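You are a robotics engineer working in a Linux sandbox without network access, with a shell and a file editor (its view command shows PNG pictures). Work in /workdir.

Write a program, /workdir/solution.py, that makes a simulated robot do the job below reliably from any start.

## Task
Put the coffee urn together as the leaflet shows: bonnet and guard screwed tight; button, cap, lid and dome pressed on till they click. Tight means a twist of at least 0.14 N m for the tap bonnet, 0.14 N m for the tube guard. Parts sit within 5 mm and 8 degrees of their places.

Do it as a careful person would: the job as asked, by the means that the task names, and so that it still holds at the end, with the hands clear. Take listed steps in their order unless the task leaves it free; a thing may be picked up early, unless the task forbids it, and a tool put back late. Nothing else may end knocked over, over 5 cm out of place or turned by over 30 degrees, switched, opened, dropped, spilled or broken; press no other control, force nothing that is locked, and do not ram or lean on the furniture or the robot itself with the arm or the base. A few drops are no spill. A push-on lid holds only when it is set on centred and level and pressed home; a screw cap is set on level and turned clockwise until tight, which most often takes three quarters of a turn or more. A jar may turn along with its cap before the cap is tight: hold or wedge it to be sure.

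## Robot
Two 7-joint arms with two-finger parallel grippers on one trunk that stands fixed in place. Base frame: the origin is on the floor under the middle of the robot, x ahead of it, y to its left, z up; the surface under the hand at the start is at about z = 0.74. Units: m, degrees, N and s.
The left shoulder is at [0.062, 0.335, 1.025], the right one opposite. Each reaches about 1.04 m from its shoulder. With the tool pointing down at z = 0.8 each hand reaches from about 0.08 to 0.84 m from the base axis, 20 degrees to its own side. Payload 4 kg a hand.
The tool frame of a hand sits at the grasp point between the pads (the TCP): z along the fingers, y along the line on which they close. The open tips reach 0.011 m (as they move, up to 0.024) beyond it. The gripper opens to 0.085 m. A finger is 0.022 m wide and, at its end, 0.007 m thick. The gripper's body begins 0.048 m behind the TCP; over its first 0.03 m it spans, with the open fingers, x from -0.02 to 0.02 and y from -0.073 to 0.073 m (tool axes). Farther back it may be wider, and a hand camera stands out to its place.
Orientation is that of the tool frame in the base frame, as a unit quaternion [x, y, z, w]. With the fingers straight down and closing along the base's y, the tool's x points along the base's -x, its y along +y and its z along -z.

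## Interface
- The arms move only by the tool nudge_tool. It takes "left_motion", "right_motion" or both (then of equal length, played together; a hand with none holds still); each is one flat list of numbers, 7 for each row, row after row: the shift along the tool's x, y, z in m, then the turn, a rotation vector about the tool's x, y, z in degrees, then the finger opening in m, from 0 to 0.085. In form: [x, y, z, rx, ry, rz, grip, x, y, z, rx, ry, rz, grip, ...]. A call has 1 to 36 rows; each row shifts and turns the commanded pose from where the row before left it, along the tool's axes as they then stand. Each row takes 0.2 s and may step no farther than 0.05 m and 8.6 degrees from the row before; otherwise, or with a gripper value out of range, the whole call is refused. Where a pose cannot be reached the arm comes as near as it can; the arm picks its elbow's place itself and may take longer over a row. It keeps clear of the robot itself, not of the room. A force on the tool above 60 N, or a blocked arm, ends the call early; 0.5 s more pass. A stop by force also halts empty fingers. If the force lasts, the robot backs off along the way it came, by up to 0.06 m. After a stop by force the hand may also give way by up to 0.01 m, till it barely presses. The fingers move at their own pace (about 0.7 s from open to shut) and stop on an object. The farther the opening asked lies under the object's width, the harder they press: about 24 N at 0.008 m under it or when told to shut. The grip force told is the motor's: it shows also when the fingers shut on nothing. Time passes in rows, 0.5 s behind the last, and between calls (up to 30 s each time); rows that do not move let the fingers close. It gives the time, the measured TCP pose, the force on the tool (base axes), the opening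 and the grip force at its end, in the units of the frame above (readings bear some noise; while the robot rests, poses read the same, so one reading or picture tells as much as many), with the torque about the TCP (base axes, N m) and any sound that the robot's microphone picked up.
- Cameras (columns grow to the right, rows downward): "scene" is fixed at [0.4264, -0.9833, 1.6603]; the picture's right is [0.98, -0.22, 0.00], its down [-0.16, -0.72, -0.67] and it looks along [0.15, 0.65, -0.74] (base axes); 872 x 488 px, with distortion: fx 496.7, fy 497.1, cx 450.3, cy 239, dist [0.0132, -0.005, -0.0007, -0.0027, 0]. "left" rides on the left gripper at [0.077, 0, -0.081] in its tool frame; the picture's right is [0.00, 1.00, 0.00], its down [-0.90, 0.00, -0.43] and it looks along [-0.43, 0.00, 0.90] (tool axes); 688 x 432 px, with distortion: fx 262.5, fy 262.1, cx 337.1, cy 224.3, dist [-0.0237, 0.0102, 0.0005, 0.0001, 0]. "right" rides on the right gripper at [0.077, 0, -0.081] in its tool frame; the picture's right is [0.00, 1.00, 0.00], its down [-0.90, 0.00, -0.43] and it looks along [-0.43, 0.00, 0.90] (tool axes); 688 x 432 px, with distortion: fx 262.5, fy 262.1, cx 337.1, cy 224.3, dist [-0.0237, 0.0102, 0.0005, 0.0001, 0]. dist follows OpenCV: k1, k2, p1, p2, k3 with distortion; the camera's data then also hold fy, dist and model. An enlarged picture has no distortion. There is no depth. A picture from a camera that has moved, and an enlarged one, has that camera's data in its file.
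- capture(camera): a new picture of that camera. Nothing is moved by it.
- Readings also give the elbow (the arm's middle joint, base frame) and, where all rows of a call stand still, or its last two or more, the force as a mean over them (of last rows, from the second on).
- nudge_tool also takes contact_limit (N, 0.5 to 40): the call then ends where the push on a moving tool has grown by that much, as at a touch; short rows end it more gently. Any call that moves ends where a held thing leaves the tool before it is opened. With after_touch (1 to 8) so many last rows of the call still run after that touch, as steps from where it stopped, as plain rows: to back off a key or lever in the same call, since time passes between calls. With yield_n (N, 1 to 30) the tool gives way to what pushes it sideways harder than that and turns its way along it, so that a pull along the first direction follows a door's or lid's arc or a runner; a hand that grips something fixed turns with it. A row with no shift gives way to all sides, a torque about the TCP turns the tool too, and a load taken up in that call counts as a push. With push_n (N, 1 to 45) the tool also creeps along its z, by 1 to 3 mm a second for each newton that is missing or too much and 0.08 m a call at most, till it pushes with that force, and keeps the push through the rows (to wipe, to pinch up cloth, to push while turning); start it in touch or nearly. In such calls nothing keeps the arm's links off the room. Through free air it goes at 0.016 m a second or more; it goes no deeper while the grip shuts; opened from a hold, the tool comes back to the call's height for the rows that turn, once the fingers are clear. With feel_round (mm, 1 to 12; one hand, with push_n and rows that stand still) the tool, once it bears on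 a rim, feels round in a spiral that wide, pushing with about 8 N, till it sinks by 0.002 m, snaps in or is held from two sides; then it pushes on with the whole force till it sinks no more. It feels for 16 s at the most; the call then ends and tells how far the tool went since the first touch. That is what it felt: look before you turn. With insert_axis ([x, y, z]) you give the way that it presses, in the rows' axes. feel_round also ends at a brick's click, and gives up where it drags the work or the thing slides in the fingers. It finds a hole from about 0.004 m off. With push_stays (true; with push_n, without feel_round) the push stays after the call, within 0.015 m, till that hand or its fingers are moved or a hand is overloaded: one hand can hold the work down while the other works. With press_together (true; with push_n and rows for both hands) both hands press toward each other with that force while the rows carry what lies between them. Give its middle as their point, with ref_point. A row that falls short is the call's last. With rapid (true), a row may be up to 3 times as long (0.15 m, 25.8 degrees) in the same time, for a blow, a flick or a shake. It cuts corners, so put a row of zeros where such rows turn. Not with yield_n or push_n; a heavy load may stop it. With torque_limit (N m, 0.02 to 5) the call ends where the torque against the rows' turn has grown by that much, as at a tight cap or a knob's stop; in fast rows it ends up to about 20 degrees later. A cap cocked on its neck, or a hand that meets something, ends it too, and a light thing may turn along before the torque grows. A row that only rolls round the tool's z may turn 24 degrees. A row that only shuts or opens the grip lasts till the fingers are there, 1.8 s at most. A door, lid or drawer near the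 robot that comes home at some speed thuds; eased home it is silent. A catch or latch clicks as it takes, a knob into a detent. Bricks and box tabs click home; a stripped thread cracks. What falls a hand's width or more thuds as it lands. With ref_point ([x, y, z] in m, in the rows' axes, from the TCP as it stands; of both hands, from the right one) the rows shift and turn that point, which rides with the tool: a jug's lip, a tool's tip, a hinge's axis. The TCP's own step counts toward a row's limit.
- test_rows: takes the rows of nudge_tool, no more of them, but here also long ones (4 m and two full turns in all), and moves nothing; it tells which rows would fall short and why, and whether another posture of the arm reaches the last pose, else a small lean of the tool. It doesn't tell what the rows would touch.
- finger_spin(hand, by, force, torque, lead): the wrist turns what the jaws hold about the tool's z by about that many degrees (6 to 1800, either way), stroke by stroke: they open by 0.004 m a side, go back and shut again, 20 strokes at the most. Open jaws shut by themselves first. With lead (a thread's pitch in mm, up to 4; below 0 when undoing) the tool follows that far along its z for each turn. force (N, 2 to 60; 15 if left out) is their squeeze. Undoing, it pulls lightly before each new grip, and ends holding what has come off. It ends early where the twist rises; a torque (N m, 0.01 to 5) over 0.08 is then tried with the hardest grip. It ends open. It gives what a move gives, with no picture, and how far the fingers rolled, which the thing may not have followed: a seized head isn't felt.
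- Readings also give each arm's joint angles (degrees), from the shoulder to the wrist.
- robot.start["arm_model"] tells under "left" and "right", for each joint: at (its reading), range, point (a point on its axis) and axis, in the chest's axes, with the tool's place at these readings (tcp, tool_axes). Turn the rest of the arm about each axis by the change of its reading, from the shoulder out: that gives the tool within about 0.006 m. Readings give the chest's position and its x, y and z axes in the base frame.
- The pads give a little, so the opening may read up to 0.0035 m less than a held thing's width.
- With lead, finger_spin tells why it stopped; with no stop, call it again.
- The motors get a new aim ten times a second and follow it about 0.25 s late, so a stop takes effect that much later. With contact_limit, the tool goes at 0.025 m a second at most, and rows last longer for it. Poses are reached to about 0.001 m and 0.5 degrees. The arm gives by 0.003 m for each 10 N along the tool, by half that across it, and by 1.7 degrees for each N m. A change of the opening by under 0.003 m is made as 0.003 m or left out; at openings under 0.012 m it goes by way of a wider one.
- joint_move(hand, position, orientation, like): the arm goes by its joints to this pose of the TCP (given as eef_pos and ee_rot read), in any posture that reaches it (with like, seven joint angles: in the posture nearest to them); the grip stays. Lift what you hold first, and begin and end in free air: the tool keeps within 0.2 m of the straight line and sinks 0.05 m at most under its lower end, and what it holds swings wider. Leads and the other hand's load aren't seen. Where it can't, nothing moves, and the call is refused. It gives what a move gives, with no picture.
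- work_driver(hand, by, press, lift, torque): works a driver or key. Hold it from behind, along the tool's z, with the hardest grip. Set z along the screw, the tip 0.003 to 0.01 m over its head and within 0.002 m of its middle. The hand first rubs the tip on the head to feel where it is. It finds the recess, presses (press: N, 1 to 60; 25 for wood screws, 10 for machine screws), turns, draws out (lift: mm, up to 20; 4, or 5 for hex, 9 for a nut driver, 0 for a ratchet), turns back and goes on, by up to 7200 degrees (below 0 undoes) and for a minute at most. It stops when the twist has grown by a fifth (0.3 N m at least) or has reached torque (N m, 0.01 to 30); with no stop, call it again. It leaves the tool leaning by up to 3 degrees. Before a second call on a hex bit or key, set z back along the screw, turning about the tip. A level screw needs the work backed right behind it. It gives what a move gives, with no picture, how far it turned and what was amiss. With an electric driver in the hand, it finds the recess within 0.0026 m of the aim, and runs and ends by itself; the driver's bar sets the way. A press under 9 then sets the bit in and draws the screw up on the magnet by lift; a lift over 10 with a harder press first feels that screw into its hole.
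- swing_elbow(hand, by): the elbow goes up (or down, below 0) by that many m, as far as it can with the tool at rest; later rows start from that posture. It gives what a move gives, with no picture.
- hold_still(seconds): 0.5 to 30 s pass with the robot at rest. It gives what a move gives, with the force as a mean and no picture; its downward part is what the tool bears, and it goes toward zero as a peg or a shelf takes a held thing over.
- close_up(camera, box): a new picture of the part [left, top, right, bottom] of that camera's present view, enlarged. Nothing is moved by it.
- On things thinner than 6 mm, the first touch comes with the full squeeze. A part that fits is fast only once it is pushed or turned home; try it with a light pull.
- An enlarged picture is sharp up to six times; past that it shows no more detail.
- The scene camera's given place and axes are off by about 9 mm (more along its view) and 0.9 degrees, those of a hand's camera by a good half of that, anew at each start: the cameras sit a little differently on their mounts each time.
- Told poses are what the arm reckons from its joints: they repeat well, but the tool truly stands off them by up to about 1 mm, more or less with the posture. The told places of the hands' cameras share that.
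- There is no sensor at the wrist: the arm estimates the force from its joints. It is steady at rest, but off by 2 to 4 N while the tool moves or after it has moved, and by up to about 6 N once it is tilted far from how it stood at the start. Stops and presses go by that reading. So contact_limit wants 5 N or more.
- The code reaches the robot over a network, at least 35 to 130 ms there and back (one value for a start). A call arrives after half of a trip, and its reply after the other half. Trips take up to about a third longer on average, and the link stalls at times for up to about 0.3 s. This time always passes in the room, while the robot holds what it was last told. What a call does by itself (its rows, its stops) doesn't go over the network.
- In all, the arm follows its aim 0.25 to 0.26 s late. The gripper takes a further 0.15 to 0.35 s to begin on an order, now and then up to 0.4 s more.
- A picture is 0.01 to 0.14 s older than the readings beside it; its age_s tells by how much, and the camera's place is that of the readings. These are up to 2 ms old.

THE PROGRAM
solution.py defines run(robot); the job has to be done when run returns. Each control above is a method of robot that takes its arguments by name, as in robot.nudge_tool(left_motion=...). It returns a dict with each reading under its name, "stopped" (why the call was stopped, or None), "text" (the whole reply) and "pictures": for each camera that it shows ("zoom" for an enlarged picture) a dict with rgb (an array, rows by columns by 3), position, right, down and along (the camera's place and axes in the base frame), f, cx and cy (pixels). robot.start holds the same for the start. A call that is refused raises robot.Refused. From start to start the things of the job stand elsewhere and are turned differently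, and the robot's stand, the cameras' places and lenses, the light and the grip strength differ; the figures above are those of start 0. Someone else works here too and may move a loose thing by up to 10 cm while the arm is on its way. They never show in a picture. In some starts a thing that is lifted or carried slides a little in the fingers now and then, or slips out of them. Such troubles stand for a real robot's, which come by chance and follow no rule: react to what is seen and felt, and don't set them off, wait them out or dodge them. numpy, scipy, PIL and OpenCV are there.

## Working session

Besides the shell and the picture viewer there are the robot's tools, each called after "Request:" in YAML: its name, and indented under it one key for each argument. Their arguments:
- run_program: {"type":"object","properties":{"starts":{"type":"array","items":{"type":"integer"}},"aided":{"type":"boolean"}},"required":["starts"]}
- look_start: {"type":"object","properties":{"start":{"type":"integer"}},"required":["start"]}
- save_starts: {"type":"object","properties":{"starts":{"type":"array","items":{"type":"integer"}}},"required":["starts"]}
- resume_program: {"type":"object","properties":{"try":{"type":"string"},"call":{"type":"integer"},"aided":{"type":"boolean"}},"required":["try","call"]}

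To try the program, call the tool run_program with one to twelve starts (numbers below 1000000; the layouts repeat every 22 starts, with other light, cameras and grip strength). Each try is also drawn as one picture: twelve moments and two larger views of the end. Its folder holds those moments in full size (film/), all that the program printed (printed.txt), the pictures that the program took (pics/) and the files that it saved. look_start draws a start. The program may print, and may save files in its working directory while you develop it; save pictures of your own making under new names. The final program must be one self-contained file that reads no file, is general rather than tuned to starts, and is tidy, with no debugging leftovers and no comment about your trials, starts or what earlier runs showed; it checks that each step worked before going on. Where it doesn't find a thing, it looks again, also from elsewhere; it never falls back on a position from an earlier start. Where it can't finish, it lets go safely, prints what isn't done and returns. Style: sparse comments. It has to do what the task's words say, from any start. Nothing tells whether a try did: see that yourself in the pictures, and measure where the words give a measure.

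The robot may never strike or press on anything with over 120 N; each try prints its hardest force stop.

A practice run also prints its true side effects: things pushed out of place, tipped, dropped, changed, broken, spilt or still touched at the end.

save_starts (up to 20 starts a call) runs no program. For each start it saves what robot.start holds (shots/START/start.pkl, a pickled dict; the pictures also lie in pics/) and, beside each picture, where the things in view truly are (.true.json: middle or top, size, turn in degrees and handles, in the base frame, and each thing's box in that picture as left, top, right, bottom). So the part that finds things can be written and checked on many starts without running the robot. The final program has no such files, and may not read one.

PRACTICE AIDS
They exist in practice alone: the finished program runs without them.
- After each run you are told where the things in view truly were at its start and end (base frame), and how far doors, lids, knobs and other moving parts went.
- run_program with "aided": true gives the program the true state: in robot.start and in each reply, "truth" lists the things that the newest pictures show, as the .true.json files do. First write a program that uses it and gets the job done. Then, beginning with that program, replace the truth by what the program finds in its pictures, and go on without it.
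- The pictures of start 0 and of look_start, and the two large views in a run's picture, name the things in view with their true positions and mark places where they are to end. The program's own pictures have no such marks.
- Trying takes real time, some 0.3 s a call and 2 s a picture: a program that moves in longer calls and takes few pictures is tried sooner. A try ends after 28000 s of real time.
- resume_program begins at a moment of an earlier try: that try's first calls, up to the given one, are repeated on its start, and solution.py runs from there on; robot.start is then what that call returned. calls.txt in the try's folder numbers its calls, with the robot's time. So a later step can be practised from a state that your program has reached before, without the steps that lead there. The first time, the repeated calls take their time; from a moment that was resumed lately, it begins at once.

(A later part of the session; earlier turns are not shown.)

```bash
cd /workdir && cat src/b_parts.py src/c_vision.py
```

```text
# ---------------------------------------------------------------- the urn and its parts

BODY = Shape([(0, 0), (77, 0), (71, 55), (70, 55), (70, 202), (71, 202), (71, 205), (68, 205), (68, 68), (30.1, 68),
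              (30.1, 76), (23.8, 76), (20.4, 72.5), (20.4, 68), (0, 68)])
TAP = Shape([(0, 47), (6, 47), (11.5, 68), (11.5, 104), (8.5, 104), (8.5, 78), (0, 78)])
SOCKET = Shape([(0, 72), (12.5, 72), (12.5, 96), (8, 96), (8, 108), (5.5, 108), (5.5, 96), (0, 96)], 'gold')
PIPE = Shape([(0, 0), (9, 0), (9, 92), (0, 92)])
HANDLE = Shape([(0, 150), (26, 150), (26, 176), (0, 176)], 'black')
HOLDER = Shape([(0, 0), (34, 0), (34, 22), (0, 22)], 'wood')
PARKED_HAND = Shape([(0, 0), (75, 0), (100, 90), (100, 200), (60, 200), (60, 400), (0, 400)])
MOUNTS = {'well': BODY, 'socket': SOCKET, 'tap': TAP}
SITES = {'well': 0.0, 'socket': 0.112, 'tap': 0.172}


class Part(Thing):
    """A part to be fitted at a site of the urn.

    grip: the grip's width, and the fingertips' height on the part.
    heights: where its bottom clears the work, meets its fitting, has surely entered it, and is home.
    lying: how far its axis leans when it lies on its side, if it can.
    """

    def __init__(self, name, colour, profile, grip, site, heights, finish='set', lying=90):
        super().__init__(Shape(profile, colour))
        self.name, self.site, self.finish, self.lying = name, site, finish, lying
        self.leans = [0] if lying is None else [0, lying] + [180] * (finish != 'set')
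        self.width, self.hold = np.array(grip) * MM
        self.clear, self.meet, self.entered, self.seat = TABLE + np.array(heights) * MM
        self.release = max(self.seat, self.entered - 0.012)
        self.stands = bool(self.shape.radius > self.shape.height / 10)
        self.axis = leaning(0, lying if name == 'guard' else 0)
        self.fitted = self.done = self.fallen = False
        self.missed_at, self.thread, self.setbacks = [], 0, 0

    def lose(self, where, fallen=False):
        self.base, self.fitted = None, False
        self.missed_at.append(where)
        self.fallen |= fallen or len(self.missed_at) > 1

    @property
    def likely_leans(self):
        return self.leans if self.fallen else [round(self.lean, 1)]

    def gripping(self, thing, poses):
        """The poses, moved to where they grip this part in the thing's place."""
        cosine = -frames(poses)[..., 2] @ thing.axis
        hold = min(self.hold, 0.07) if self.lies and thing.base[2] < TABLE + 0.04 else self.hold
        crossing = hold + 0.014 * np.abs(cosine) + 0.011 * np.sqrt(np.maximum(1 - cosine ** 2, 0))
        if self.width > 0.009:  # a rod is only ever taken by its shaft
            crossing = np.where(cosine > -0.15, crossing, self.shape.height - crossing)
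        return pinching(thing.base + thing.axis * crossing[..., None], poses)


TAP_GRIP = Part('tap', 'steel', TAP.profile / MM, (23, 92), 'tap', (104, 104, 104, 0))


def parts_list():
    return [
        Part('plunger', 'steel', [(0, 0), (6.8, 0), (8, 2), (8, 20), (3.5, 20), (3.5, 48), (2.3, 50), (0, 50)],
             (7, 30), 'tap', (104, 104, 81, 78)),
        Part('bonnet', 'black', [(4.2, 15), (4.2, 9), (11.9, 9), (11.9, 0), (16.3, 0), (16.3, 15), (4.2, 15),
                                 (4.2, 14)],
             (32.6, 4), 'tap', (128, 119, 103, 95.5), 'screw'),
        Part('button', 'red', [(0, 10), (3.9, 10), (3.9, 0), (10.4, 0), (11, 0.6), (11, 10), (12, 12), (12, 16),
                               (8, 19), (0, 19)], (24, 5), 'tap', (128, 128, 126, 118), 'press'),
        Part('sight tube', 'blue', [(0, 0), (4, 0), (5, 1.5), (5, 83.5), (4, 85), (0, 85)],
             (10, 63), 'socket', (108, 108, 99, 96)),
        Part('guard', 'steel', [(8.5, 88), (8.5, 0), (13.2, 0), (13.2, 17), (11, 17), (11, 88), (8.5, 88), (8.5, 87)],
             (22, 70), 'socket', (181, 108, 106, 96), 'screw', 91.6),
        Part('cap', 'gold', [(0, 8), (11.5, 8), (11.5, 0), (14.5, 0), (14.6, 12.3), (11, 15.3), (0, 15.3)],
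             (29.2, 3), 'socket', (184, 184, 182.5, 176), 'press'),
        Part('stem', 'steel', [(0, 0), (18.3, 0), (20, 2), (20, 6.7), (4, 15.2), (4, 49), (9, 49), (9, 53), (4, 53),
                               (4, 125.7), (2.5, 128.5), (0, 128.5)], (8, 108), 'well', (205, 76, 71, 68), lying=97.6),
        Part('sleeve', 'gold', [(4.6, 20), (4.6, 0), (8.3, 0), (8.85, 0.6), (8.85, 19.4), (8.3, 20), (4.6, 20),
                                (4.6, 19)], (18, 8), 'well', (205, 196, 172, 121)),
        Part('basket', 'steel', [(4.5, 40), (4.5, 0), (56, 0), (58, 2), (58, 40), (56.7, 40), (56.7, 3), (8, 3),
                                 (8, 40), (4.5, 40), (4.5, 39)], (16, 22), 'well', (205, 196, 149, 141), lying=None),
        Part('spreader', 'steel', [(4.5, 19), (4.5, 0), (59, 0), (59, 3), (10, 3), (10, 19), (4.5, 19), (4.5, 18)],
             (19.3, 6.5), 'well', (205, 196, 188, 181.5), lying=None),
        Part('lid', 'steel', [(0, 8), (64, 8), (64, 0), (66.5, 0), (68, 2), (68, 7), (73, 7), (73, 10.6), (50, 20),
                              (15, 26), (15, 40), (8.2, 40), (8.2, 30), (0, 30)],
             (30, 28), 'well', (205, 205, 203.5, 198), 'press', None),
        Part('dome', 'orange', [(0, 0), (6.5, 0), (7.5, 1.5), (7.5, 8), (11.7, 8), (14, 12.3), (14, 22), (11, 28),
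                                (0, 28)], (28, 11), 'well', (238, 238, 235, 228.5), 'press'),
    ]


# ---------------------------------------------------------------- vision

# Centre and spread of log(R/G), log(B/G) and log(G), each relative to the table's.
COLOURS = {
    'table': [(0, 0, -0.2), (0.05, 0.07, 0.9)],
    'steel': [(0.18, 0.14, 0.2), (0.055, 0.15, 0.9)],
    'black': [(0.16, 0.14, -1.7), (0.14, 0.22, 1.0)],
    'red': [(1.2, 0.05, -0.7), (0.55, 0.25, 1.2)],
    'orange': [(0.58, -0.8, -0.1), (0.09, 0.45, 0.8)],
    'gold': [(0.36, -1.1, -0.4), (0.1, 0.6, 1.3)],
    'wood': [(0.37, -0.22, -0.2), (0.08, 0.14, 0.8)],
    'blue': [(-0.03, 0.2, 0), (0.07, 0.08, 0.7)],
}
SHADE = {name: index for index, name in enumerate(COLOURS)}


def widened(values, cells):
    return cv2.dilate(np.float32(values), np.ones((2 * int(cells + 0.5) + 1,) * 2, np.uint8))


class View:
    """A picture from a hand's camera, or the prospect of one when rgb is None."""

    def __init__(self, arm, lens, position, axes, opening, rgb=None):
        self.arm, self.rgb, self.told = arm, rgb, (lens['position'], lens['axes'])
        self.f, self.middle, self.size = lens['f'], np.array([lens['cx'], lens['cy']]) - 0.5, lens['size']
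        self.remount()
        self.open = np.zeros(self.size[::-1], np.uint8)
        self.open[4:-4, 4:-4] = 1
        margin = 1.2 * MM if arm.calibrated else 7 * MM
        for low, high in hand_boxes(opening)[:14]:
            self.cover(position + grid(*zip(low - margin, high + margin)) @ axes.T)

    def remount(self):
        position, axes = self.told
        self.eye, self.axes = position + axes @ self.arm.mount[:3], axes @ turn(self.arm.mount[3:])

    def project(self, points):
        seen = (points - self.eye) @ self.axes
        return self.f * seen[..., :2] / np.maximum(seen[..., 2:], 0.005) + self.middle

    def cover(self, points):
        corners = np.int32(np.clip(self.project(points), -20000, 20000))
        cv2.fillConvexPoly(self.open, cv2.convexHull(corners), 0)

    def pixels(self, points):
        spots = np.clip(self.project(points) + 0.5, 0, np.array(self.size) - 1).astype(np.int32)
        return spots[..., 1], spots[..., 0]

    def scale(self, point):
        """Metres per pixel."""
        return max((point - self.eye) @ self.axes[:, 2], 0.03) / self.f

    @cached_property
    def shades(self):
        """For each of the colours, how well each pixel matches it."""
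        light = np.log(cv2.GaussianBlur(self.rgb.astype(np.float32), (0, 0), 0.7) + 4)
        hue = np.dstack([light[..., 0] - light[..., 1], light[..., 2] - light[..., 1], light[..., 1]])
        green = (hue[..., 0] < -0.05) & (hue[..., 1] < -0.1) & (hue[..., 2] > 4)
        hue -= np.median(hue[green], 0) if green.mean() > 0.02 else np.float32([-0.14, -0.23, 5])
        misfit = [np.maximum.reduce([np.abs(channel - m) / s for channel, m, s in zip(cv2.split(hue), *colour)])
                  for colour in COLOURS.values()]
        return np.exp(-2 * np.maximum(np.array(misfit) - 0.8, 0) ** 2).astype(np.float16)

    @cached_property
    def slopes(self):
        lab = cv2.cvtColor(self.rgb.astype(np.float32) / 255, cv2.COLOR_RGB2Lab) * np.float32([1, 1.5, 1.5])
        lab = cv2.GaussianBlur(lab, (0, 0), 0.9)
        return cv2.Sobel(lab, -1, 1, 0) / 8, cv2.Sobel(lab, -1, 0, 1) / 8

    @cached_property
    def grain(self):
        """The direction of edges, as doubled angles, whatever their strength."""
        x, y = self.slopes
        xx, xy, yy = (x * x).sum(2), (x * y).sum(2), (y * y).sum(2)
        return cv2.GaussianBlur(np.dstack([xx - yy, 2 * xy]) / (xx + yy + 2)[..., None], (0, 0), 1.3)

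    def outline(self, things, others=(), spacing=5):
        """The visible edge points of things, their image normals, and the share that is visible."""
        step = spacing * self.scale(things[0].centre)
        points, tangents, own = [], [], 0
        for thing in things:
            p, t = thing.outline(self.eye, step)
            keep = np.ones(len(p), bool)
            for other in things:
                if other is not thing:
                    keep &= ~other.hides(p + unit(self.eye - p) * MM, self.eye)
            points.append(p[keep])
            tangents.append(t[keep])
        points, tangents = np.vstack(points), np.vstack(tangents)
        keep = self.open[self.pixels(points)] > 0
        sight = unit(things[0].centre - self.eye)
        for other in others:
            if norm(np.cross(other.centre - self.eye, sight)) < other.extent + things[0].extent:
                keep &= ~other.hides(points + unit(self.eye - points) * MM, self.eye)
        points, tangents = points[keep], tangents[keep]
        along = unit(self.project(points + tangents * 1e-4) - self.project(points))
        return points, along[:, ::-1] * [1, -1], keep.mean()

    def edges(self, spots, normals, window):
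        """The offset to the likeliest edge along each normal, in pixels, and its weight."""
        steps = np.arange(-window - 0.5, window + 0.6, 0.5)
        line = np.float32(spots[:, None] + normals[:, None] * steps[:, None])
        x, y = (cv2.remap(s, line, None, cv2.INTER_CUBIC, borderMode=cv2.BORDER_REPLICATE) for s in self.slopes)
        nx, ny = normals[:, None, :1], normals[:, None, 1:]
        across, along = norm(x * nx + y * ny), norm(x * ny - y * nx)[:, 1:-1]
        before, peak, after = across[:, :-2], across[:, 1:-1], across[:, 2:]
        merit = (peak > before) * (peak >= after) * (peak > 2 * along) * (peak > 0.6) * peak / (peak + 3)
        best = np.arange(len(spots)), (merit * np.exp(-(steps[1:-1] / window) ** 2)).argmax(1)
        before, peak, after = before[best], peak[best], after[best]
        offset = steps[1:-1][best[1]] + 0.25 * (before - after) / np.minimum(before - 2 * peak + after, -1e-9)
        return np.where(merit[best] > 0, offset, 0), (merit[best] > 0) * peak / (peak + 1.5)

    def agreement(self, spots, normals):
        """For each placing of an outline, how well it lies on edges of the right direction."""
        nx, ny = normals.T
        grain = cv2.remap(self.grain, np.float32(spots), None, cv2.INTER_LINEAR)
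        return np.float32((grain[..., 0] * (nx * nx - ny * ny) + grain[..., 1] * 2 * nx * ny).mean(1))

    def likely_shifts(self, points, normals, reach, count):
        """Image shifts, within reach, that lay an outline on the edges; and how well."""
        radius = max(2, int(reach / self.scale(points.mean(0))))
        steps = np.arange(-radius, radius + 1, 1 + radius // 35)
        shifts, thin = grid(steps, steps), slice(None, None, 1 + len(points) // 200)
        score = self.agreement(self.project(points[thin]) + shifts[:, None], normals[thin])
        peaks = np.flatnonzero(score == widened(score.reshape(len(steps), -1), 2).ravel())
        return shifts[peaks[np.argsort(-score[peaks])[:count]]], score.max()

    def pull(self, points, normals):
        """How far each point's image moves along its normal per metre that the point moves."""
        seen = (points - self.eye) @ self.axes
        inward = -(normals * seen[:, :2]).sum(1) / seen[:, 2]
        return np.c_[normals, inward] @ self.axes.T * self.f / seen[:, 2:]


def robust_solve(slopes, offsets, weights, drift, tolerance):
    """A step, in units of each unknown's prior spread, that outliers do not sway."""
    step, w = np.zeros(len(drift)), weights
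    for _ in range(6):
        step = np.linalg.solve(slopes.T @ (slopes * w[:, None]) + np.eye(len(drift)), slopes.T @ (offsets * w) - drift)
        w = weights / (1 + ((offsets - slopes @ step) / tolerance) ** 2)
    return step


def play(sideways, upward, spin=0.0):
    """The freedom of a thing that keeps its lean."""
    return np.diag([sideways, sideways, upward, 0, 0, spin])[[0, 1, 2, 5]]


def fit(view, things, freedom, others=(), reach=0.0, pivot=None):
    """Copies of things, moved together onto the picture's edges, and the quality of that fit.

    Each row of freedom is a shift and a turn about the pivot, as large as its expected spread.
    """
    freedom, pivot = np.array(freedom, float), things[0].centre if pivot is None else pivot
    points, normals, _ = view.outline(things, others)
    if len(points) < 12:
        return things, 0.0
    size = view.scale(things[0].centre)
    tolerance = 0.5 + 0.15 * MM / size

    def moved(amount):
        motion = amount @ freedom
        return [thing.turned(pivot, motion[3:], motion[:3]) for thing in things]

    def slopes(p, n):
        pull = view.pull(p, n)
        return np.c_[pull, np.cross(p - pivot, pull)] @ freedom.T

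    starts = [np.zeros(len(freedom))]
    for shift in view.likely_shifts(points, normals, reach, 3)[0] if reach else ():
        weights = np.full(len(points), 20 / len(points))
        starts.append(robust_solve(slopes(points, normals), normals @ shift, weights, starts[0], 10))
    best = things, 0.0
    for amount in starts:
        for window in (5, 4, 3, 2, 2):
            p, n, _ = view.outline(moved(amount), others)
            if len(p) < max(12, len(points) / 3):
                break
            offsets, weights = view.edges(view.project(p), n, window)
            quality = (weights * np.exp(-(offsets / (1.5 * tolerance)) ** 2)).mean()
            weights = weights * 20 / len(p) / tolerance ** 2
            amount = amount + robust_solve(slopes(p, n), offsets, weights, amount, tolerance)
        else:
            if quality > best[1] + 0.01:
                best = moved(amount), quality
    return best


def support(view, thing, quality, others):
    """A fit's quality, weighed by how much of an outline it has to show for it."""
    return (quality - 0.2) * np.sqrt(len(view.outline([thing], others)[0]))


def best_fit(view, guesses, freedom, others, reach, pivot=None):
    """The best fit that any of the ten likeliest guesses at one thing leads to."""
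    def promise(guess):
        points, normals, _ = view.outline([guess], others)
        return view.likely_shifts(points, normals, reach, 1)[1] if len(points) > 11 else -1

    fits = [fit(view, [guess], freedom, others, reach, pivot) for guess in sorted(guesses, key=promise)[-10:]]
    return max(((thing, quality) for (thing,), quality in fits), key=lambda result: support(view, *result, others))


def calibrate(arms, views, things):
    """Adjusts the cameras' mounts and the things' places so that all views agree."""
    spread = np.r_[np.tile([4 * MM] * 3 + [0.008] * 3, len(arms)), [10 * MM] * 2 * len(things)]
    drift = np.zeros(len(spread))
    for window in (None, None, 3, 2.5, 2, 2):
        slopes, offsets, weights = [], [], []
        for view, (index, thing) in product(views, enumerate(things)):
            if not view.open[view.pixels(thing.centre)]:
                continue
            points, normals, share = view.outline([thing], spacing=3)
            if share < 0.7 or len(points) < 12:
                continue
            if window:
                offset, weight = view.edges(view.project(points), normals, window)
            else:
                reach = 0.005 if drift.any() else 0.013
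                offset, weight = normals @ view.likely_shifts(points, normals, reach, 1)[0][0], np.ones(len(points))
            pull, slope = view.pull(points, normals), np.zeros((len(points), len(spread)))
            camera, own = 6 * arms.index(view.arm), 6 * len(arms) + 2 * index
            slope[:, camera:camera + 3] = -pull @ view.axes
            slope[:, camera + 3:camera + 6] = -np.cross(points - view.eye, pull) @ view.axes
            slope[:, own:own + 2] = pull[:, :2]
            slopes.append(slope * spread)
            offsets.append(offset)
            weights.append(weight * 12 / len(points))
        if not slopes:
            raise Setback('the parts are not to be seen')
        step = robust_solve(np.vstack(slopes), np.concatenate(offsets), np.concatenate(weights), drift,
                            0.6 if window else 1.5)
        drift += step
        change = step * spread
        for arm, motion in zip(arms, change[:6 * len(arms)].reshape(-1, 6)):
            arm.mount, arm.calibrated = arm.mount + motion, True
        for thing, motion in zip(things, change[6 * len(arms):].reshape(-1, 2)):
            thing.base = thing.base + np.r_[motion, 0]
        for view in views:
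            view.remount()


def colour_match(views, points, colour):
    """The mean match to a colour of each set of points, over the views that show them."""
    total, count = 0, 3.0
    for view in views:
        rows, columns = view.pixels(points)
        shown = view.open[rows, columns]
        total = total + (view.shades[SHADE[colour], rows, columns] * shown).sum(-1, dtype=np.float32)
        count = count + shown.sum(-1)
    return total / count


def likeness(view, shape, axis, bases):
    """How much the picture looks like the shape, alone on the table, at each base; and if it is in view."""
    axes = axes_along(axis)
    toward = unit(view.eye - bases - axis * shape.height / 2)
    points, normals = (v @ axes.T for v in shape.surface(90))
    facing = toward @ normals.T
    weight = np.maximum(facing, 0)
    if shape.colour == 'steel':
        weight *= np.where(2 * facing * normals[:, 2] > toward[:, 2:], 1, 0.15)  # else it mirrors the table
    rows, columns = view.pixels(bases[:, None] + points)
    shown = weight * view.open[rows, columns]
    inside = (shown * view.shades[SHADE[shape.colour], rows, columns]).sum(1) / (shown.sum(1) + 1e-6)
    visible = shown.sum(1) > 0.7 * weight.sum(1)
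    points, normals = (v @ axes.T for v in shape.halo(2 * MM + 1.5 * view.scale(bases.mean(0))))
    rows, columns = view.pixels(bases[:, None] + points)
    shown = np.exp(-(toward @ normals.T / 0.25) ** 2) * view.open[rows, columns]
    around = np.maximum(view.shades[0, rows, columns], 0.4 * (1 - view.shades[SHADE[shape.colour], rows, columns]))
    return inside * ((shown * around).sum(1) / (shown.sum(1) + 1e-6)) ** 2, visible


def edge_match(views, thing, slack, reach=0.0):
    """How well a thing's outline meets the edges in views that agree within slack, and its best place within reach."""
    step = 1.2 * MM + reach / 25
    steps = np.arange(-int((reach + slack) / step), int((reach + slack) / step) + 1) * step
    shifts, loose, exact, count = grid(steps, steps, [0]), 0, 0, 0.5
    for view in views:
        if view.open[view.pixels(thing.centre)] or thing.shape is BODY:
            points, normals, share = view.outline([thing], spacing=3)
            if share > (0.2 if thing.shape is BODY else 0.6) and len(points) > 11:
                thin = slice(None, None, 1 + len(points) // 150)
                score = view.agreement(view.project(points[thin] + shifts[:, None]), normals[thin])
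                loose += np.maximum(widened(score.reshape(len(steps), -1), slack / step).ravel(), 0)
                exact, count = exact + score, count + 1
    if count < 1:
        return 0.0, thing
    best = np.argmax((loose + 0.4 * exact) * (norm(shifts) <= reach))
    return loose[best] / count, Thing(thing.shape, thing.base + shifts[best], thing.axis)


def scan(views, part, area, slack, known):
    """The best guesses at where a part stands or lies in an area, as (score, thing)."""
    shape, leans = part.shape, part.likely_leans
    step = np.clip(shape.radius / 5, 3 * MM, 6 * MM)
    xs, ys = np.arange(area[0], area[1], step), np.arange(area[2], area[3], step)
    cells = grid(xs, ys, [TABLE])
    anchor = shape.surface(60)[0][:, 2].mean()

    def spread(values, by):
        return widened(values.reshape(len(xs), -1), by / step).ravel()

    vacant = np.all([thing.distance(cells + UP * 6 * MM) > shape.radius / 2 for thing in known], 0)
    guesses = []
    for lean in leans:
        centres = cells + UP * (shape.rest(lean) + anchor * np.cos(np.radians(lean)))
        trust = 0.5 ** sum(norm((cells - place)[:, :2]) < 0.04 for place in part.missed_at[1:])
        if lean == 0 and not part.stands:
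            holder = cells[:, None] + heading(np.arange(0, 360, 90.0)) * 0.016 + UP * HOLDER.height
            centres, trust = centres + UP * 0.005, trust * (0.5 + 3 * colour_match(views, holder, 'wood'))
        hint = spread(colour_match(views, centres[:, None], shape.colour), slack + shape.radius / 2) * vacant
        seeds = np.argsort(-hint)[:min(4000, (hint > 0.08).sum())]
        for yaw in range(0, 360, 15 if shape.height > 0.04 else 30) if 0 < lean < 180 else (0,):
            axis = leaning(yaw, lean)
            bases, total, count = centres - axis * anchor, 0, np.full(len(cells), 0.7)
            for view in views:
                some = seeds[view.open[view.pixels(centres[seeds])] > 0]
                if len(some):
                    score, shown = np.zeros(len(cells)), np.zeros(len(cells), bool)
                    score[some], shown[some] = likeness(view, shape, axis, bases[some])
                    total = total + (0.7 * spread(score * shown, slack) + 0.3 * score) * shown
                    count += shown
            score = total / count * trust
            for _ in range(4 if 0 < lean < 180 else 12):
                best = score.argmax()
                guesses.append((score[best], Thing(shape, bases[best], axis)))
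                score[norm(cells - cells[best]) < shape.radius + 0.015] = 0
    guesses = sorted(guesses, key=lambda guess: -guess[0])[:8 + 8 * len(leans)]
    reach = 0.6 * shape.radius
    guesses = [(score, *edge_match(views, thing, slack, reach)) for score, thing in guesses if score > 0.05]
    return sorted(((score * match, thing) for score, match, thing in guesses), key=lambda guess: -guess[0])


def find_table(views):
    """The table's top as (near, far, right, left)."""
    xs, ys = np.arange(0.2, 1.3, 0.005), np.arange(-1.1, 0.9, 0.005)
    cells = np.c_[grid(xs, ys), np.full(len(xs) * len(ys), TABLE)]
    green = np.uint8(colour_match(views, cells[:, None], 'table') > 0.2).reshape(len(xs), -1)
    _, labels, sizes, _ = cv2.connectedComponentsWithStats(cv2.morphologyEx(green, cv2.MORPH_OPEN, np.ones((7, 7))))
    if len(sizes) < 2:
        raise Setback('the table is not in view')
    top = cells[labels.ravel() == 1 + sizes[1:, cv2.CC_STAT_AREA].argmax()]
    return np.percentile(top[:, :2], [0.5, 99.5], axis=0).T.ravel()


def find_urn(views, area, inside):
    """The urn's foot, from its black base, the colour inside it and its rim."""
    feet = grid(np.arange(area[0] + 0.06, area[1] - 0.06, 0.005), np.arange(area[2], area[3], 0.005), [TABLE])
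    ring = heading(np.arange(0, 360, 15.0))
    dark = (colour_match(views, feet[:, None] + ring[::3] * 0.065 + UP * 0.02, 'black')
            * colour_match(views, feet[:, None] + ring[::3] * 0.055 + UP * 0.205, inside))
    keep = np.argsort(-dark)[:3000]
    feet, score, count = feet[keep], 0, 20.0
    for view in views:
        rim = feet[:, None] + ring * 0.07 + UP * 0.205
        along = unit(view.project(rim + np.cross(UP, ring) * 1e-4) - view.project(rim))
        rows, columns = view.pixels(rim)
        grain, shown = cv2.GaussianBlur(view.grain, (0, 0), 4)[rows, columns], view.open[rows, columns]
        match = grain[..., 0] * (along[..., 1] ** 2 - along[..., 0] ** 2) - grain[..., 1] * 2 * along.prod(-1)
        score, count = score + (match * shown).sum(1), count + shown.sum(1)
    score = score / count * np.sqrt(dark[keep])
    if score.max() < 0.08:
        raise Setback('the urn is not to be seen')
    return edge_match(views, Thing(BODY, feet[score.argmax()]), 0.004, 0.025)[1].base


def tap_bearing(views, foot, tops):
    """The bearing of the tap, from the handles, the pipe and the topmost thing at each site on the pipe."""
    yaws = np.arange(0.0, 360)
    ahead, side = heading(yaws)[:, None], heading(yaws + 90)[:, None]
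    pad = grid([-0.013, 0, 0.013], [-0.097, -0.085, 0.085, 0.097])
    score = colour_match(views, foot + ahead * pad[:, :1] + side * pad[:, 1:] + UP * 0.168, 'black')
    score += colour_match(views, foot + ahead * np.linspace(0.13, 0.18, 8)[:, None] + UP * 0.087, 'steel')
    for site, top in tops.items():
        ring = heading(np.arange(0, 360, 60.0)) * 0.005 + UP * (top.base[2] - TABLE + top.shape.height - 0.006)
        score += colour_match(views, foot + ahead * SITES[site] + ring, top.shape.colour)

    def edges(out):
        things = [Thing(top.shape, foot + out * SITES[site] + UP * (top.base[2] - TABLE)) for site, top in tops.items()]
        things.append(Thing(PIPE, foot + out * 0.07 + UP * 0.087, out))
        return sum(edge_match(views, thing, 0.009)[0] for thing in things)

    return yaws[(score * np.repeat([edges(out) for out in heading(yaws[::4] + 1.5)], 4)).argmax()]


def find_leaflet(views, area):
    """The leaflet, from the notch that its foot makes in what the views show of the table."""
    xs, ys, reach = np.arange(*area[:2], 0.004), np.arange(*area[2:], 0.004), np.arange(-62, 63) * 0.004
    cells, best = grid(xs, ys, [TABLE]), (0.5, None)
    bare = np.max([(view.shades[SHADE['table']] * view.open)[view.pixels(cells)] for view in views], 0)
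    for yaw in range(-40, 41, 2):
        ahead, side, _ = (grid(reach, reach, [0]) @ turn(UP * np.radians(yaw))).T
        outside = np.maximum(0.004 - ahead, np.abs(side) - Leaflet.WIDTH / 2)
        kernel = (np.sign(outside) * (np.abs(outside) < 0.02) * (ahead < 0.06)).reshape(len(reach), -1)
        score = cv2.filter2D(np.float32(bare).reshape(len(xs), -1), -1, kernel / (kernel > 0).sum(),
                             borderType=cv2.BORDER_CONSTANT).ravel() * (cells[:, 0] < area[1] - 0.15)
        if score.max() > best[0]:
            best = score.max(), Leaflet(cells[score.argmax()], yaw)
    if best[1] is None:
        raise Setback('the leaflet is not to be seen')
    return best[1]
```

```bash
cd /workdir && cat src/d_arm.py src/e_plan.py
```

```text
# ---------------------------------------------------------------- the arms

class Arm:
    """One arm with its camera. pose is measured and aim is commanded; load is a held part in the tool frame."""

    def __init__(self, robot, side):
        self.robot, self.side, self.sign = robot, side, 1 if side == 'left' else -1
        self.shoulder = np.array([0.062, 0.335 * self.sign, 1.025])
        self.park = np.array([0.43, 0.375 * self.sign - 0.045, 1.12, 0, 0])
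        self.mount, self.calibrated = np.zeros(6), False
        self.opening, self.part, self.load, self.clicked = 0.085, None, None, False
        self.read(robot.start)
        self.aim, self.aim_axes = self.pose, self.axes
        self.lens = self.lens_of(robot.capture(camera=side)['pictures'][side])
        self.lens.update(position=(self.lens['position'] - self.position) @ self.axes,
                         axes=self.axes.T @ self.lens['axes'])

    def call(self, control, **arguments):
        reply = getattr(self.robot, control)(**arguments)
        self.read(reply)
        self.clicked |= re.search(r'heard:.*(snap|click)', reply['text']) is not None
        return reply

    def read(self, reply):
        self.position, self.force, self.torque, self.elbow, self.width, self.joints = (
            np.array(reply[f'{self.side}_{name}'])
            for name in ('eef_pos', 'wrist_force', 'torque', 'elbow', 'gripper_width', 'joint angles'))
        self.axes = Rotation.from_quat(reply[f'{self.side}_ee_rot']).as_matrix()
        wound = bearing(self.position - self.shoulder) - self.sign * self.joints[6]
        yaw = wound + wrap(bearing(self.axes[:, 1]) + 90 - wound)
        self.pose = np.r_[self.position, yaw, np.degrees(np.arctan2(self.axes[2, 0], -self.axes[2, 2]))]

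    def high_elbow(self, wrists):
        span, along = norm(wrists - self.shoulder)[..., None], unit(wrists - self.shoulder)
        out = np.minimum((span ** 2 + UPPER_ARM ** 2 - FOREARM ** 2) / (2 * span), UPPER_ARM)
        return self.shoulder + along * out + unit(UP - along * along[..., 2:]) * np.sqrt(UPPER_ARM ** 2 - out ** 2)

    def strain(self, poses):
        """How near each pose is to the arm's limits: up to 0 is easy, 1 is at the limit."""
        _, side, along = np.moveaxis(frames(poses), -1, 0)
        wrists = poses[..., :3] - along * WRIST
        forearm, azimuth = unit(wrists - self.high_elbow(wrists)), bearing(wrists - self.shoulder)
        hinge = unit(np.cross(along, forearm))
        bend = np.degrees(np.arccos((forearm * along).sum(-1)))
        twist = np.degrees(np.arctan2((np.cross(side, hinge) * along).sum(-1), (side * hinge).sum(-1)))
        twist = poses[..., 3] - azimuth + wrap(twist - poses[..., 3] + azimuth)
        span, out = norm(wrists - self.shoulder), norm((wrists - self.shoulder)[..., :2])
        return np.maximum.reduce([(span - 0.66) / 0.058, (0.37 - out) / 0.1, (bend - 95) / 13, (45 - bend) / 25,
                                  (np.abs(twist) - 110) / 40, (np.abs(azimuth) - 60) / 30])

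    def follow(self, poses, **options):
        """Moves the aim through the poses; tells whether nothing stopped it."""
        for first in range(0, len(poses), 36):
            path = np.vstack([self.aim, poses[first:first + 36]])
            axes = np.concatenate([[self.aim_axes], frames(path[1:])])
            shifts = np.einsum('ni,nij->nj', np.diff(path[:, :3], axis=0), axes[:-1])
            turns = Rotation.from_matrix(axes[:-1].transpose(0, 2, 1) @ axes[1:]).as_rotvec(degrees=True)
            rows = np.c_[shifts, turns, np.full(len(shifts), self.opening)].ravel().tolist()
            stopped = self.call('nudge_tool', **{f'{self.side}_motion': rows}, **options)['stopped']
            if stopped and 'contact_limit' not in options:
                self.aim, self.aim_axes = self.pose, self.axes
                return False
            if stopped:
                path = np.vstack([np.linspace(a, b, 20) for a, b in zip(path, path[1:])])
                path = path[[norm((path - self.pose) * [1, 1, 1, 0.003, 0.003]).argmin()]]
            self.aim, self.aim_axes = path[-1], frames(path[-1])
            if stopped:
                return False
        return True

    def go(self, pose, step=0.02, **options):
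        return self.follow(between(self.aim, pose, step, 7), **options)

    def reaim(self):
        """In free air the tool stands at its aim, so a gap between them is an error of bookkeeping."""
        if norm(self.aim[:3] - self.position) > 2 * MM or np.abs(self.aim_axes - self.axes).max() > 0.012:
            self.aim, self.aim_axes = self.pose, self.axes

    def settle(self, pose, within=0.4 * MM):
        """Goes exactly to a pose close by. The arm ignores tiny steps, so each trim comes with a hop."""
        point = self.load.base if self.load else UP * FINGERTIP
        if norm(pose - self.aim) > 1e-6:
            self.follow(np.vstack([between(self.aim, shifted(pose, UP * GAP), 0.012, 7), pose]))
        for _ in range(4):
            miss = pose[:3] + frames(pose) @ point - self.position - self.axes @ point
            if norm(miss * [1, 1, 0.4]) < within:
                return
            self.aim = shifted(self.aim, -miss * (0.6 if norm(miss) < 1.2 * MM else 1))
            self.follow(np.vstack([between(self.aim, shifted(pose, UP * GAP), 0.012, 7), pose]))
        if norm(miss) > 2 * MM:
            raise Setback(f'the {self.side} hand falls short of its place')

    def rise(self, by, step=0.012, **options):
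        return self.go(shifted(self.aim, UP * by), step, **options)

    def sink(self, by, step=0.002, force=6):
        """Feels its way down; tells whether it got there untouched."""
        return by <= 0 or self.rise(-by, step, contact_limit=force)

    def grip(self, opening):
        self.opening = float(np.clip(opening, 0, 0.085))
        self.call('nudge_tool', **{f'{self.side}_motion': [0] * 6 + [self.opening]})

    def lift_elbow(self):
        sag = float(self.high_elbow(self.position - self.axes[:, 2] * WRIST)[2] - self.elbow[2])
        if sag > 0.015:
            with suppress(self.robot.Refused):
                self.call('swing_elbow', hand=self.side, by=min(sag + 0.02, 0.3))

    def untangle(self):
        """With the second joint bent backward, the first works against its stop; high up, this swaps them round."""
        if self.joints[1] < 0 and self.position[2] > TABLE + 0.3:
            like = np.r_[wrap(self.joints[:3] * [1, -1, 1] + [180, 0, 180]), self.joints[3:]]
            with suppress(self.robot.Refused):
                self.call('joint_move', hand=self.side, position=self.position.tolist(), like=like.tolist(),
                          orientation=Rotation.from_matrix(self.axes).as_quat().tolist())
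                self.aim, self.aim_axes = self.pose, self.axes

    @property
    def holding(self):
        return self.width > self.opening + 2 * MM

    def hold(self, thing):
        self.load = Thing(thing.shape, (thing.base - self.position) @ self.axes, thing.axis @ self.axes)

    def carried(self, pose=None):
        position, axes = (self.position, self.axes) if pose is None else (pose[:3], frames(pose))
        return Thing(self.load.shape, position + axes @ self.load.base, axes @ self.load.axis)

    def placing(self, place, yaws):
        """The poses, one for each yaw, that bring the load to a thing's place."""
        yaws, pitch = np.atleast_1d(yaws), np.degrees(np.arctan2(self.load.axis[0], -self.load.axis[2]))
        poses = np.c_[np.zeros((len(yaws), 3)), yaws, wrap(pitch - stance(place, yaws))]
        poses[:, :3] = place.base - frames(poses) @ self.load.base
        return poses

    @staticmethod
    def lens_of(picture):
        axes = Rotation.from_matrix(np.array([picture[k] for k in ('right', 'down', 'along')]).T).as_matrix()
        return dict(position=np.array(picture['position']), axes=axes, size=picture['rgb'].shape[1::-1],
                    f=picture['f'], cx=picture['cx'], cy=picture['cy'])

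    def prospect(self, pose):
        axes = frames(pose)
        lens = dict(self.lens, position=pose[:3] + axes @ self.lens['position'], axes=axes @ self.lens['axes'])
        return View(self, lens, pose[:3], axes, self.width)

    def bearings(self, thing):
        """The hand's yaws that suit a grip on the thing."""
        azimuth = bearing(thing.centre - self.shoulder)
        along = wrap(bearing(thing.axis) + np.array([0, 180]) - azimuth)
        return azimuth + (along if thing.lies else np.arange(-150, 151, 15))

    def photograph(self, things=(), margin=0.012):
        """A picture, enlarged to the things if there are any."""
        middle = half = size = np.array(self.lens['size']) / 2
        if things:
            view = self.prospect(self.pose)
            spots = view.project(np.vstack([thing.hull() for thing in things]))
            need = np.ptp(spots, axis=0) / 2 + margin / view.scale(things[0].centre)
            half = size * np.clip((need / size).max(), 1 / 6, 1)
            middle = np.clip((spots.min(0) + spots.max(0)) / 2, half, 2 * size - half)
        box = np.clip(np.r_[middle - half, middle + half], 0, np.tile(2 * size, 2))
        picture = self.robot.close_up(camera=self.side, box=box.tolist())['pictures']['zoom']
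        return View(self, self.lens_of(picture), self.position, self.axes, self.width, picture['rgb'])


# ---------------------------------------------------------------- planning

class Bench:
    """What is known of the table and the things on it, and the moves that this leaves open."""

    def __init__(self, robot):
        self.arms, self.parts = [Arm(robot, 'left'), Arm(robot, 'right')], parts_list()
        self.area = np.array([0.3, 1.0, -0.7, 0.48])
        self.foot = self.yaw = self.leaflet = self.holder = None
        self.mounts, self.trim = {name: Thing(shape, UP * TABLE) for name, shape in MOUNTS.items()}, []
        self.random = np.random.default_rng(1)

    def site(self, name, height=TABLE):
        return np.r_[(self.foot + heading(self.yaw) * SITES[name])[:2], height]

    def berth(self, part, height):
        return Thing(part.shape, self.site(part.site, height))

    def set_urn(self, foot, yaw):
        self.foot, self.yaw = np.r_[foot[:2], TABLE], yaw
        ahead = heading(yaw)
        self.mounts = {name: Thing(shape, self.site(name)) for name, shape in MOUNTS.items()}
        self.trim = [Thing(PIPE, self.foot + ahead * 0.07 + UP * 0.087, ahead),
                     *(Thing(HANDLE, self.foot + heading(yaw + side) * 0.08) for side in (-90, 90))]
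        for part in self.parts:
            if part.fitted:
                part.base, part.axis = self.site(part.site, part.base[2]), UP

    def stack(self, site):
        return [self.mounts[site]] + [part for part in self.parts if part.fitted and part.site == site]

    def solids(self, *without):
        things = [*self.mounts.values(), *self.trim] if self.foot is not None else []
        things += [self.holder] * (self.holder is not None) + [part for part in self.parts if part.base is not None]
        return [thing for thing in things if not any(thing is other for other in without)]

    def inset(self, points):
        """How far inside the table's edges each point lies."""
        x, y = points[..., 0], points[..., 1]
        return np.minimum.reduce([x - self.area[0], self.area[1] - x, y - self.area[2], self.area[3] - y])

    def clearance(self, arm, poses, opening, load=None, without=None, caution=1.0):
        """For each pose, the gap that the hand and its load keep to everything else."""
        own = hand_points(round(float(opening), 3))
        margin = np.interp(-own[:, 2], [0, 0.06, 0.17], [0, 0.005, 0.015]) * caution
        if load:
            skin = load.base + load.shape.surface(200)[0] @ axes_along(load.axis).T
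            own, margin = np.vstack([own, skin]), np.r_[margin, np.zeros(len(skin))]
        points = (np.float32(poses[:, None, :3]) + np.float32(own) @ np.float32(frames(poses)).mT).reshape(-1, 3)
        x, y, z = points.T.copy()
        gaps = np.minimum.reduce([0.6 * (z - TABLE), self.area[1] - x, self.area[3] - y])
        other = self.arms[arm is self.arms[0]]
        for thing in filter(None, [*self.solids(without), self.leaflet,
                                   Thing(PARKED_HAND, other.park[:3] - UP * 0.03)]):
            (cx, cy, cz), reach = thing.centre.tolist(), float(thing.extent) + 0.04
            near = np.flatnonzero((np.abs(x - cx) < reach) & (np.abs(y - cy) < reach) & (z < cz + reach))
            gaps[near] = np.minimum(gaps[near], thing.distance(points[near]))
        return np.minimum((gaps.reshape(len(poses), len(own)) - margin).min(1), 0.04)

    def headroom(self, arm, poses):
        """The clearance in transit, which also keeps a load over the table and off the open urn."""
        gaps = self.clearance(arm, poses, max(arm.opening, arm.width), arm.load)
        if arm.load:
            centres = poses[:, :3] + frames(poses) @ arm.load.centre
            gaps = np.minimum(gaps, self.inset(centres) + 0.02)
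            if arm.part.site != 'well':
                gaps = np.minimum(gaps, norm((centres - self.foot)[:, :2]) - 0.07)
        return gaps

    def route(self, arm, goal):
        """Waypoints to the goal: the shortest free way through a random map of poses."""
        ends = np.array([arm.pose, goal])
        room, strain = self.headroom(arm, ends), max(1, arm.strain(ends).max() + 0.1)

        def free(poses):
            away = norm(poses[:, None, :3] - ends[:, :3])
            need = np.minimum((room - 0.0015 - 0.2 * np.abs(room) + 0.2 * np.maximum(away - 0.02, 0)).min(1), 0.023)
            return (arm.strain(poses) < strain) & (self.headroom(arm, poses) > need)

        if free(between(*ends, 0.012, 5)).all():
            return [goal]
        for count in (200, 600):
            nodes = ends[0] + self.random.uniform(0, 1, (count, 1)) * (ends[1] - ends[0])
            nodes += self.random.normal(0, 1, nodes.shape) * [0.09, 0.09, 0, 30, 12] * (count / 200) ** 0.4
            nodes[:, 2] = self.random.uniform(TABLE + 0.1, TABLE + 0.42, count)
            nodes = np.vstack([*(shifted(ends, UP * h) for h in (0.03, 0.06, 0.1, 0.16, 0.24)), nodes])
            nodes = np.vstack([ends, nodes[(np.abs(nodes[:, 4]) < 60) & free(nodes)]])
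            apart = nodes[:, None] - nodes
            lengths, checked = np.hypot(norm(apart[..., :3]), norm(apart[..., 3:]) / 250) + 0.02, set()
            for _ in range(count * 2):
                total, before = dijkstra(lengths, indices=1, return_predecessors=True)
                if np.isinf(total[0]):
                    break
                path = [0]
                while path[-1] != 1:
                    path.append(before[path[-1]])
                for a, b in set(zip(path, path[1:])) - checked:
                    if not free(between(nodes[a], nodes[b], 0.012, 5)).all():
                        lengths[a, b] = lengths[b, a] = 0
                        break
                    checked.add((a, b))
                else:
                    return nodes[path[1:]]
        raise Setback(f'the {arm.side} hand finds no free way')

    def descents(self, arm, poses, rise, opening, **options):
        """The cost of coming down on each pose from this far above; infinite where that fails."""
        rise = np.broadcast_to(rise, len(poses))[:, None] * [0, 0, 1, 0, 0]
        strain = np.maximum(arm.strain(poses), arm.strain(poses + rise))
        gaps = np.where((strain < 1) & (poses[:, 4] > -52) & (poses[:, 4] < 64), 0.04, 0)
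        for share in (0, 0.3, 0.65, 1):
            ok = gaps > 1.2 * MM
            gaps[ok] = np.minimum(gaps[ok], self.clearance(arm, (poses + rise * share)[ok], opening, **options))
        twist = poses[:, 3] - bearing(poses[:, :3] - arm.shoulder)
        cost = (np.where(poses[:, 4] > 0, poses[:, 4] / 35, poses[:, 4] / 25) ** 2 + (twist / 170) ** 2
                + 1.5 * np.maximum(strain, 0) ** 2 + 2 * np.exp(-gaps / 0.004)
                + (np.maximum(-arm.sign * poses[:, 1] - 0.05, 0) / 0.12) ** 2)
        return np.where(gaps > 1.2 * MM, cost, np.inf)

    def grasps(self, arm, part, thing, rise=None):
        """For each pitch of the part in the hand, the best (cost, pose) to grip it in the thing's place."""
        poses = grid([0], [0], [0], arm.bearings(thing), np.arange(-50, 61, 10))
        pitches = wrap(poses[:, 4] + 90 * np.round(stance(thing, poses[:, 3]) / 90))
        poses = part.gripping(thing, poses)
        rise = self.hover_height(thing, poses) if rise is None else rise
        costs = self.descents(arm, poses, rise, part.width + 0.012, without=part) + 3 * (np.abs(pitches) > 90)
        costs += self.random.uniform(0, 0.4 * max(part.setbacks - 1, 0), len(costs))  # vary what keeps failing
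        order = np.argsort(-costs)
        return {int(pitches[i]): (costs[i], poses[i]) for i in order if np.isfinite(costs[i])}

    def odd_grasp(self, part):
        """The best (arm, pose, opening) to grip the part at any angle and place, with thin margins; or None."""
        best = np.inf, None
        for arm, spare in product(self.arms, (0.010, 0.018)):
            yaws, tilts, shares = self.random.uniform([-150, -50, 0.15], [150, 60, 0.85], (1200, 3)).T
            poses = np.c_[np.zeros((len(yaws), 3)), bearing(part.centre - arm.shoulder) + yaws, tilts]
            poses = pinching(part.base + np.outer(shares, part.axis) * part.shape.height, poses)
            costs = self.descents(arm, poses, self.hover_height(part, poses), part.width + spare, caution=0.35)
            costs += 2 * np.abs(shares - 0.5) + np.abs(frames(poses)[..., 1] @ part.axis)
            best = min(best, (costs.min(), (arm, poses[costs.argmin()], part.width + spare)), key=lambda o: o[0])
        return best[1]

    @staticmethod
    def hover_height(thing, poses):
        tips = poses[..., 2] - FINGERTIP * np.cos(np.radians(poses[..., 4]))
        return np.maximum(thing.hull()[:, 2].max() + 0.025 - tips, 0.04)

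    def free_spots(self, part):
        """Places on the table, handy for the arms, with room for the part."""
        cells = grid(np.arange(*self.area[:2], 0.02), np.arange(*self.area[2:], 0.02), [TABLE + 0.01])
        room = self.inset(cells) - 0.02
        for thing in self.solids(part):
            room = np.minimum(room, norm((cells - thing.centre)[:, :2]) - thing.shape.radius
                              - thing.lies * thing.shape.height / 2)
        room = np.minimum(room, self.leaflet.distance(cells)) - max(part.shape.radius, part.shape.height / 3)
        spans = np.array([norm((cells - arm.shoulder)[:, :2]) for arm in self.arms])
        merit = np.minimum(room, 0.06) * 4 - np.abs(spans - 0.48).min(0) - 0.2 * spans.max(0)
        merit[room < 0.015] = -np.inf
        found = []
        while len(found) < 5 and np.isfinite(merit.max()):
            found.append(cells[merit.argmax()] - UP * 0.01)
            merit[norm(cells - found[-1]) < 0.1] = -np.inf
        return found

    def rests(self, part, lying):
        """Ways for the part to stand, or also to lie, at the free spots."""
        poses = [(0, 0)] * part.stands + [(yaw, part.lying) for yaw in range(0, 360, 45) if lying and part.lying]
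        return [resting(part.shape, spot, *pose) for spot in self.free_spots(part) for pose in poses]

    def plan(self, part):
        """The first carry of the cheapest way to the urn: arm, grip pose, the place to set down and its pose."""
        places = [part, self.berth(part, part.release)]
        rises = [None, part.clear + 0.015 - part.release]
        options = []
        for relay in (False, True):
            places += self.rests(part, part.lean > 45) if relay else []
            options += [{(arm, pitch): option for arm in self.arms
                         for pitch, option in self.grasps(arm, part, place, (rises + [None])[min(i, 2)]).items()}
                        for i, place in enumerate(places) if i >= len(options)]
            costs, carries = np.zeros((len(places),) * 2), {}
            for (i, here), (j, there) in product(enumerate(options), repeat=2):
                common = [key for key in here if key in there]
                if common and i != j:
                    key = carries[i, j] = min(common, key=lambda k: here[k][0] + there[k][0])
                    costs[i, j] = 2 + here[key][0] + there[key][0] * (1.5 + there[key][0] if j == 1 else 1)
            total, before = dijkstra(costs.T, indices=1, return_predecessors=True)
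            if total[0] < (np.inf if relay else 6):
                stop, key = before[0], carries[0, before[0]]
                return key[0], options[0][key][1], places[stop] if stop > 1 else None, options[stop][key][1]
        raise Cramped(f'no hand can bring the {part.name} to the urn')

    def lay_by(self, arm):
        """The easiest place on the table for the load as it is held, and the pose for it."""
        options = []
        for place in self.rests(arm.part, True):
            poses = arm.placing(place, arm.bearings(place))
            costs = self.descents(arm, poses, 0.04, arm.part.width + 0.010) + 3 * place.lies
            options.append((costs.min(), place, poses[costs.argmin()]))
        cost, place, pose = min(options, key=lambda option: option[0], default=(np.inf, None, None))
        if np.isinf(cost):
            raise Setback(f'there is no room to put the {arm.part.name} down')
        return place, pose

    def approach(self, arm, yaw):
        """The best pose, near this yaw, for the load to hang over its site."""
        part, twists = arm.part, np.arange(-90, 91, 7.5)
        poses, rise = arm.placing(self.berth(part, part.release), yaw + twists), part.clear + 0.015 - part.release
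        costs = self.descents(arm, poses, rise, part.width + 0.010) + np.abs(twists) / 400
        if np.isinf(costs.min()):
            raise Setback(f'the hand has no room to fit the {part.name}')
        return shifted(poses[costs.argmin()], UP * rise)

    def lowest(self, arm, part, yaw):
        """How low the load can be brought at its site with room left for the hand."""
        for height in np.arange(part.seat, part.release, 0.004):
            pose = arm.placing(self.berth(part, height), yaw)
            if self.clearance(arm, pose, part.width + 0.010)[0] > GAP:
                return height
        return part.release

    def sweep(self, part, start, end, tilt):
        """Poses that grip a part on its thread, from one yaw to another."""
        yaws = np.linspace(start, end, int(abs(end - start) / 7.51) + 2)
        return part.gripping(self.berth(part, part.seat + GAP), grid([0], [0], [0], yaws, [tilt]))

    def stroke(self, part):
        """The arm, first yaw, last yaw and tilt of the best clockwise stroke for screwing a part."""
        best = 0, None
        for arm, tilt in product(self.arms, range(0, 50, 5)):
            azimuth = bearing(self.site(part.site) - arm.shoulder)
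            poses = self.sweep(part, azimuth + 142.5, azimuth - 142.5, tilt)
            costs = self.descents(arm, poses, 0.03, part.width + 0.012, without=part)
            for run in np.split(np.arange(len(poses)), np.flatnonzero(np.isinf(costs))):
                run = run[np.isfinite(costs[run])]
                if len(run) > 26:
                    run = run[np.convolve(costs[run], np.ones(26), 'valid').argmin():][:26]
                merit = len(run) / (1 + costs[run].mean()) if len(run) > 4 else 0
                if merit > best[0]:
                    best = merit, (arm, *poses[run[[0, -1]], 3], tilt)
        if not best[0]:
            raise Setback(f'no hand has room to turn the {part.name}')
        return best[1]

    def leeway(self):
        """The shortest of the strokes that the screwed parts allow."""
        try:
            return min(start - end for _, start, end, _ in (self.stroke(p) for p in self.parts if p.finish == 'screw'))
        except Setback:
            return 0

    def handier_place(self):
        """A small shift and turn of the urn that leaves more room for screwing."""
        foot, yaw, best = self.foot, self.yaw, (self.leeway(), None)
        loose = np.vstack([thing.hull() for thing in self.solids(*self.mounts.values(), *self.trim)])
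        for arm, pull, swing in product(self.arms, (0.015, 0.03), (0, -10, 10, -20, 20)):
            pull = unit((arm.shoulder - foot) * [1, 1, 0]) * pull
            self.set_urn(foot + pull, yaw + swing)
            if min(mount.distance(loose).min() for mount in self.mounts.values()) > 0.012:
                merit = min(self.leeway(), 90) - norm(pull) * 300 - abs(swing) / 2
                best = max(best, (merit, (pull, swing)), key=lambda option: option[0])
        self.set_urn(foot, yaw)
        if best[1] is None:
            raise Setback('there is no handier place for the urn')
        return best[1]

    def viewpoint(self, arm, things, poses, costs):
        """Of the poses, the free one that shows most of the things for its cost."""
        free = (arm.strain(poses) < 1) & (self.headroom(arm, poses) > 0.006)
        best, others = (-np.inf, None), self.solids(*things)
        for index in np.flatnonzero(free)[np.argsort(costs[free])][:40]:
            if 1 - costs[index] > best[0]:
                load = [arm.carried(poses[index])] if arm.load else []
                share = arm.prospect(poses[index]).outline(things, others + load, 3)[2]
                best = max(best, (share - costs[index], poses[index]), key=lambda option: option[0])
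        if best[1] is None:
            raise Setback(f'the {arm.side} hand finds no place to look from')
        return best[1]
```

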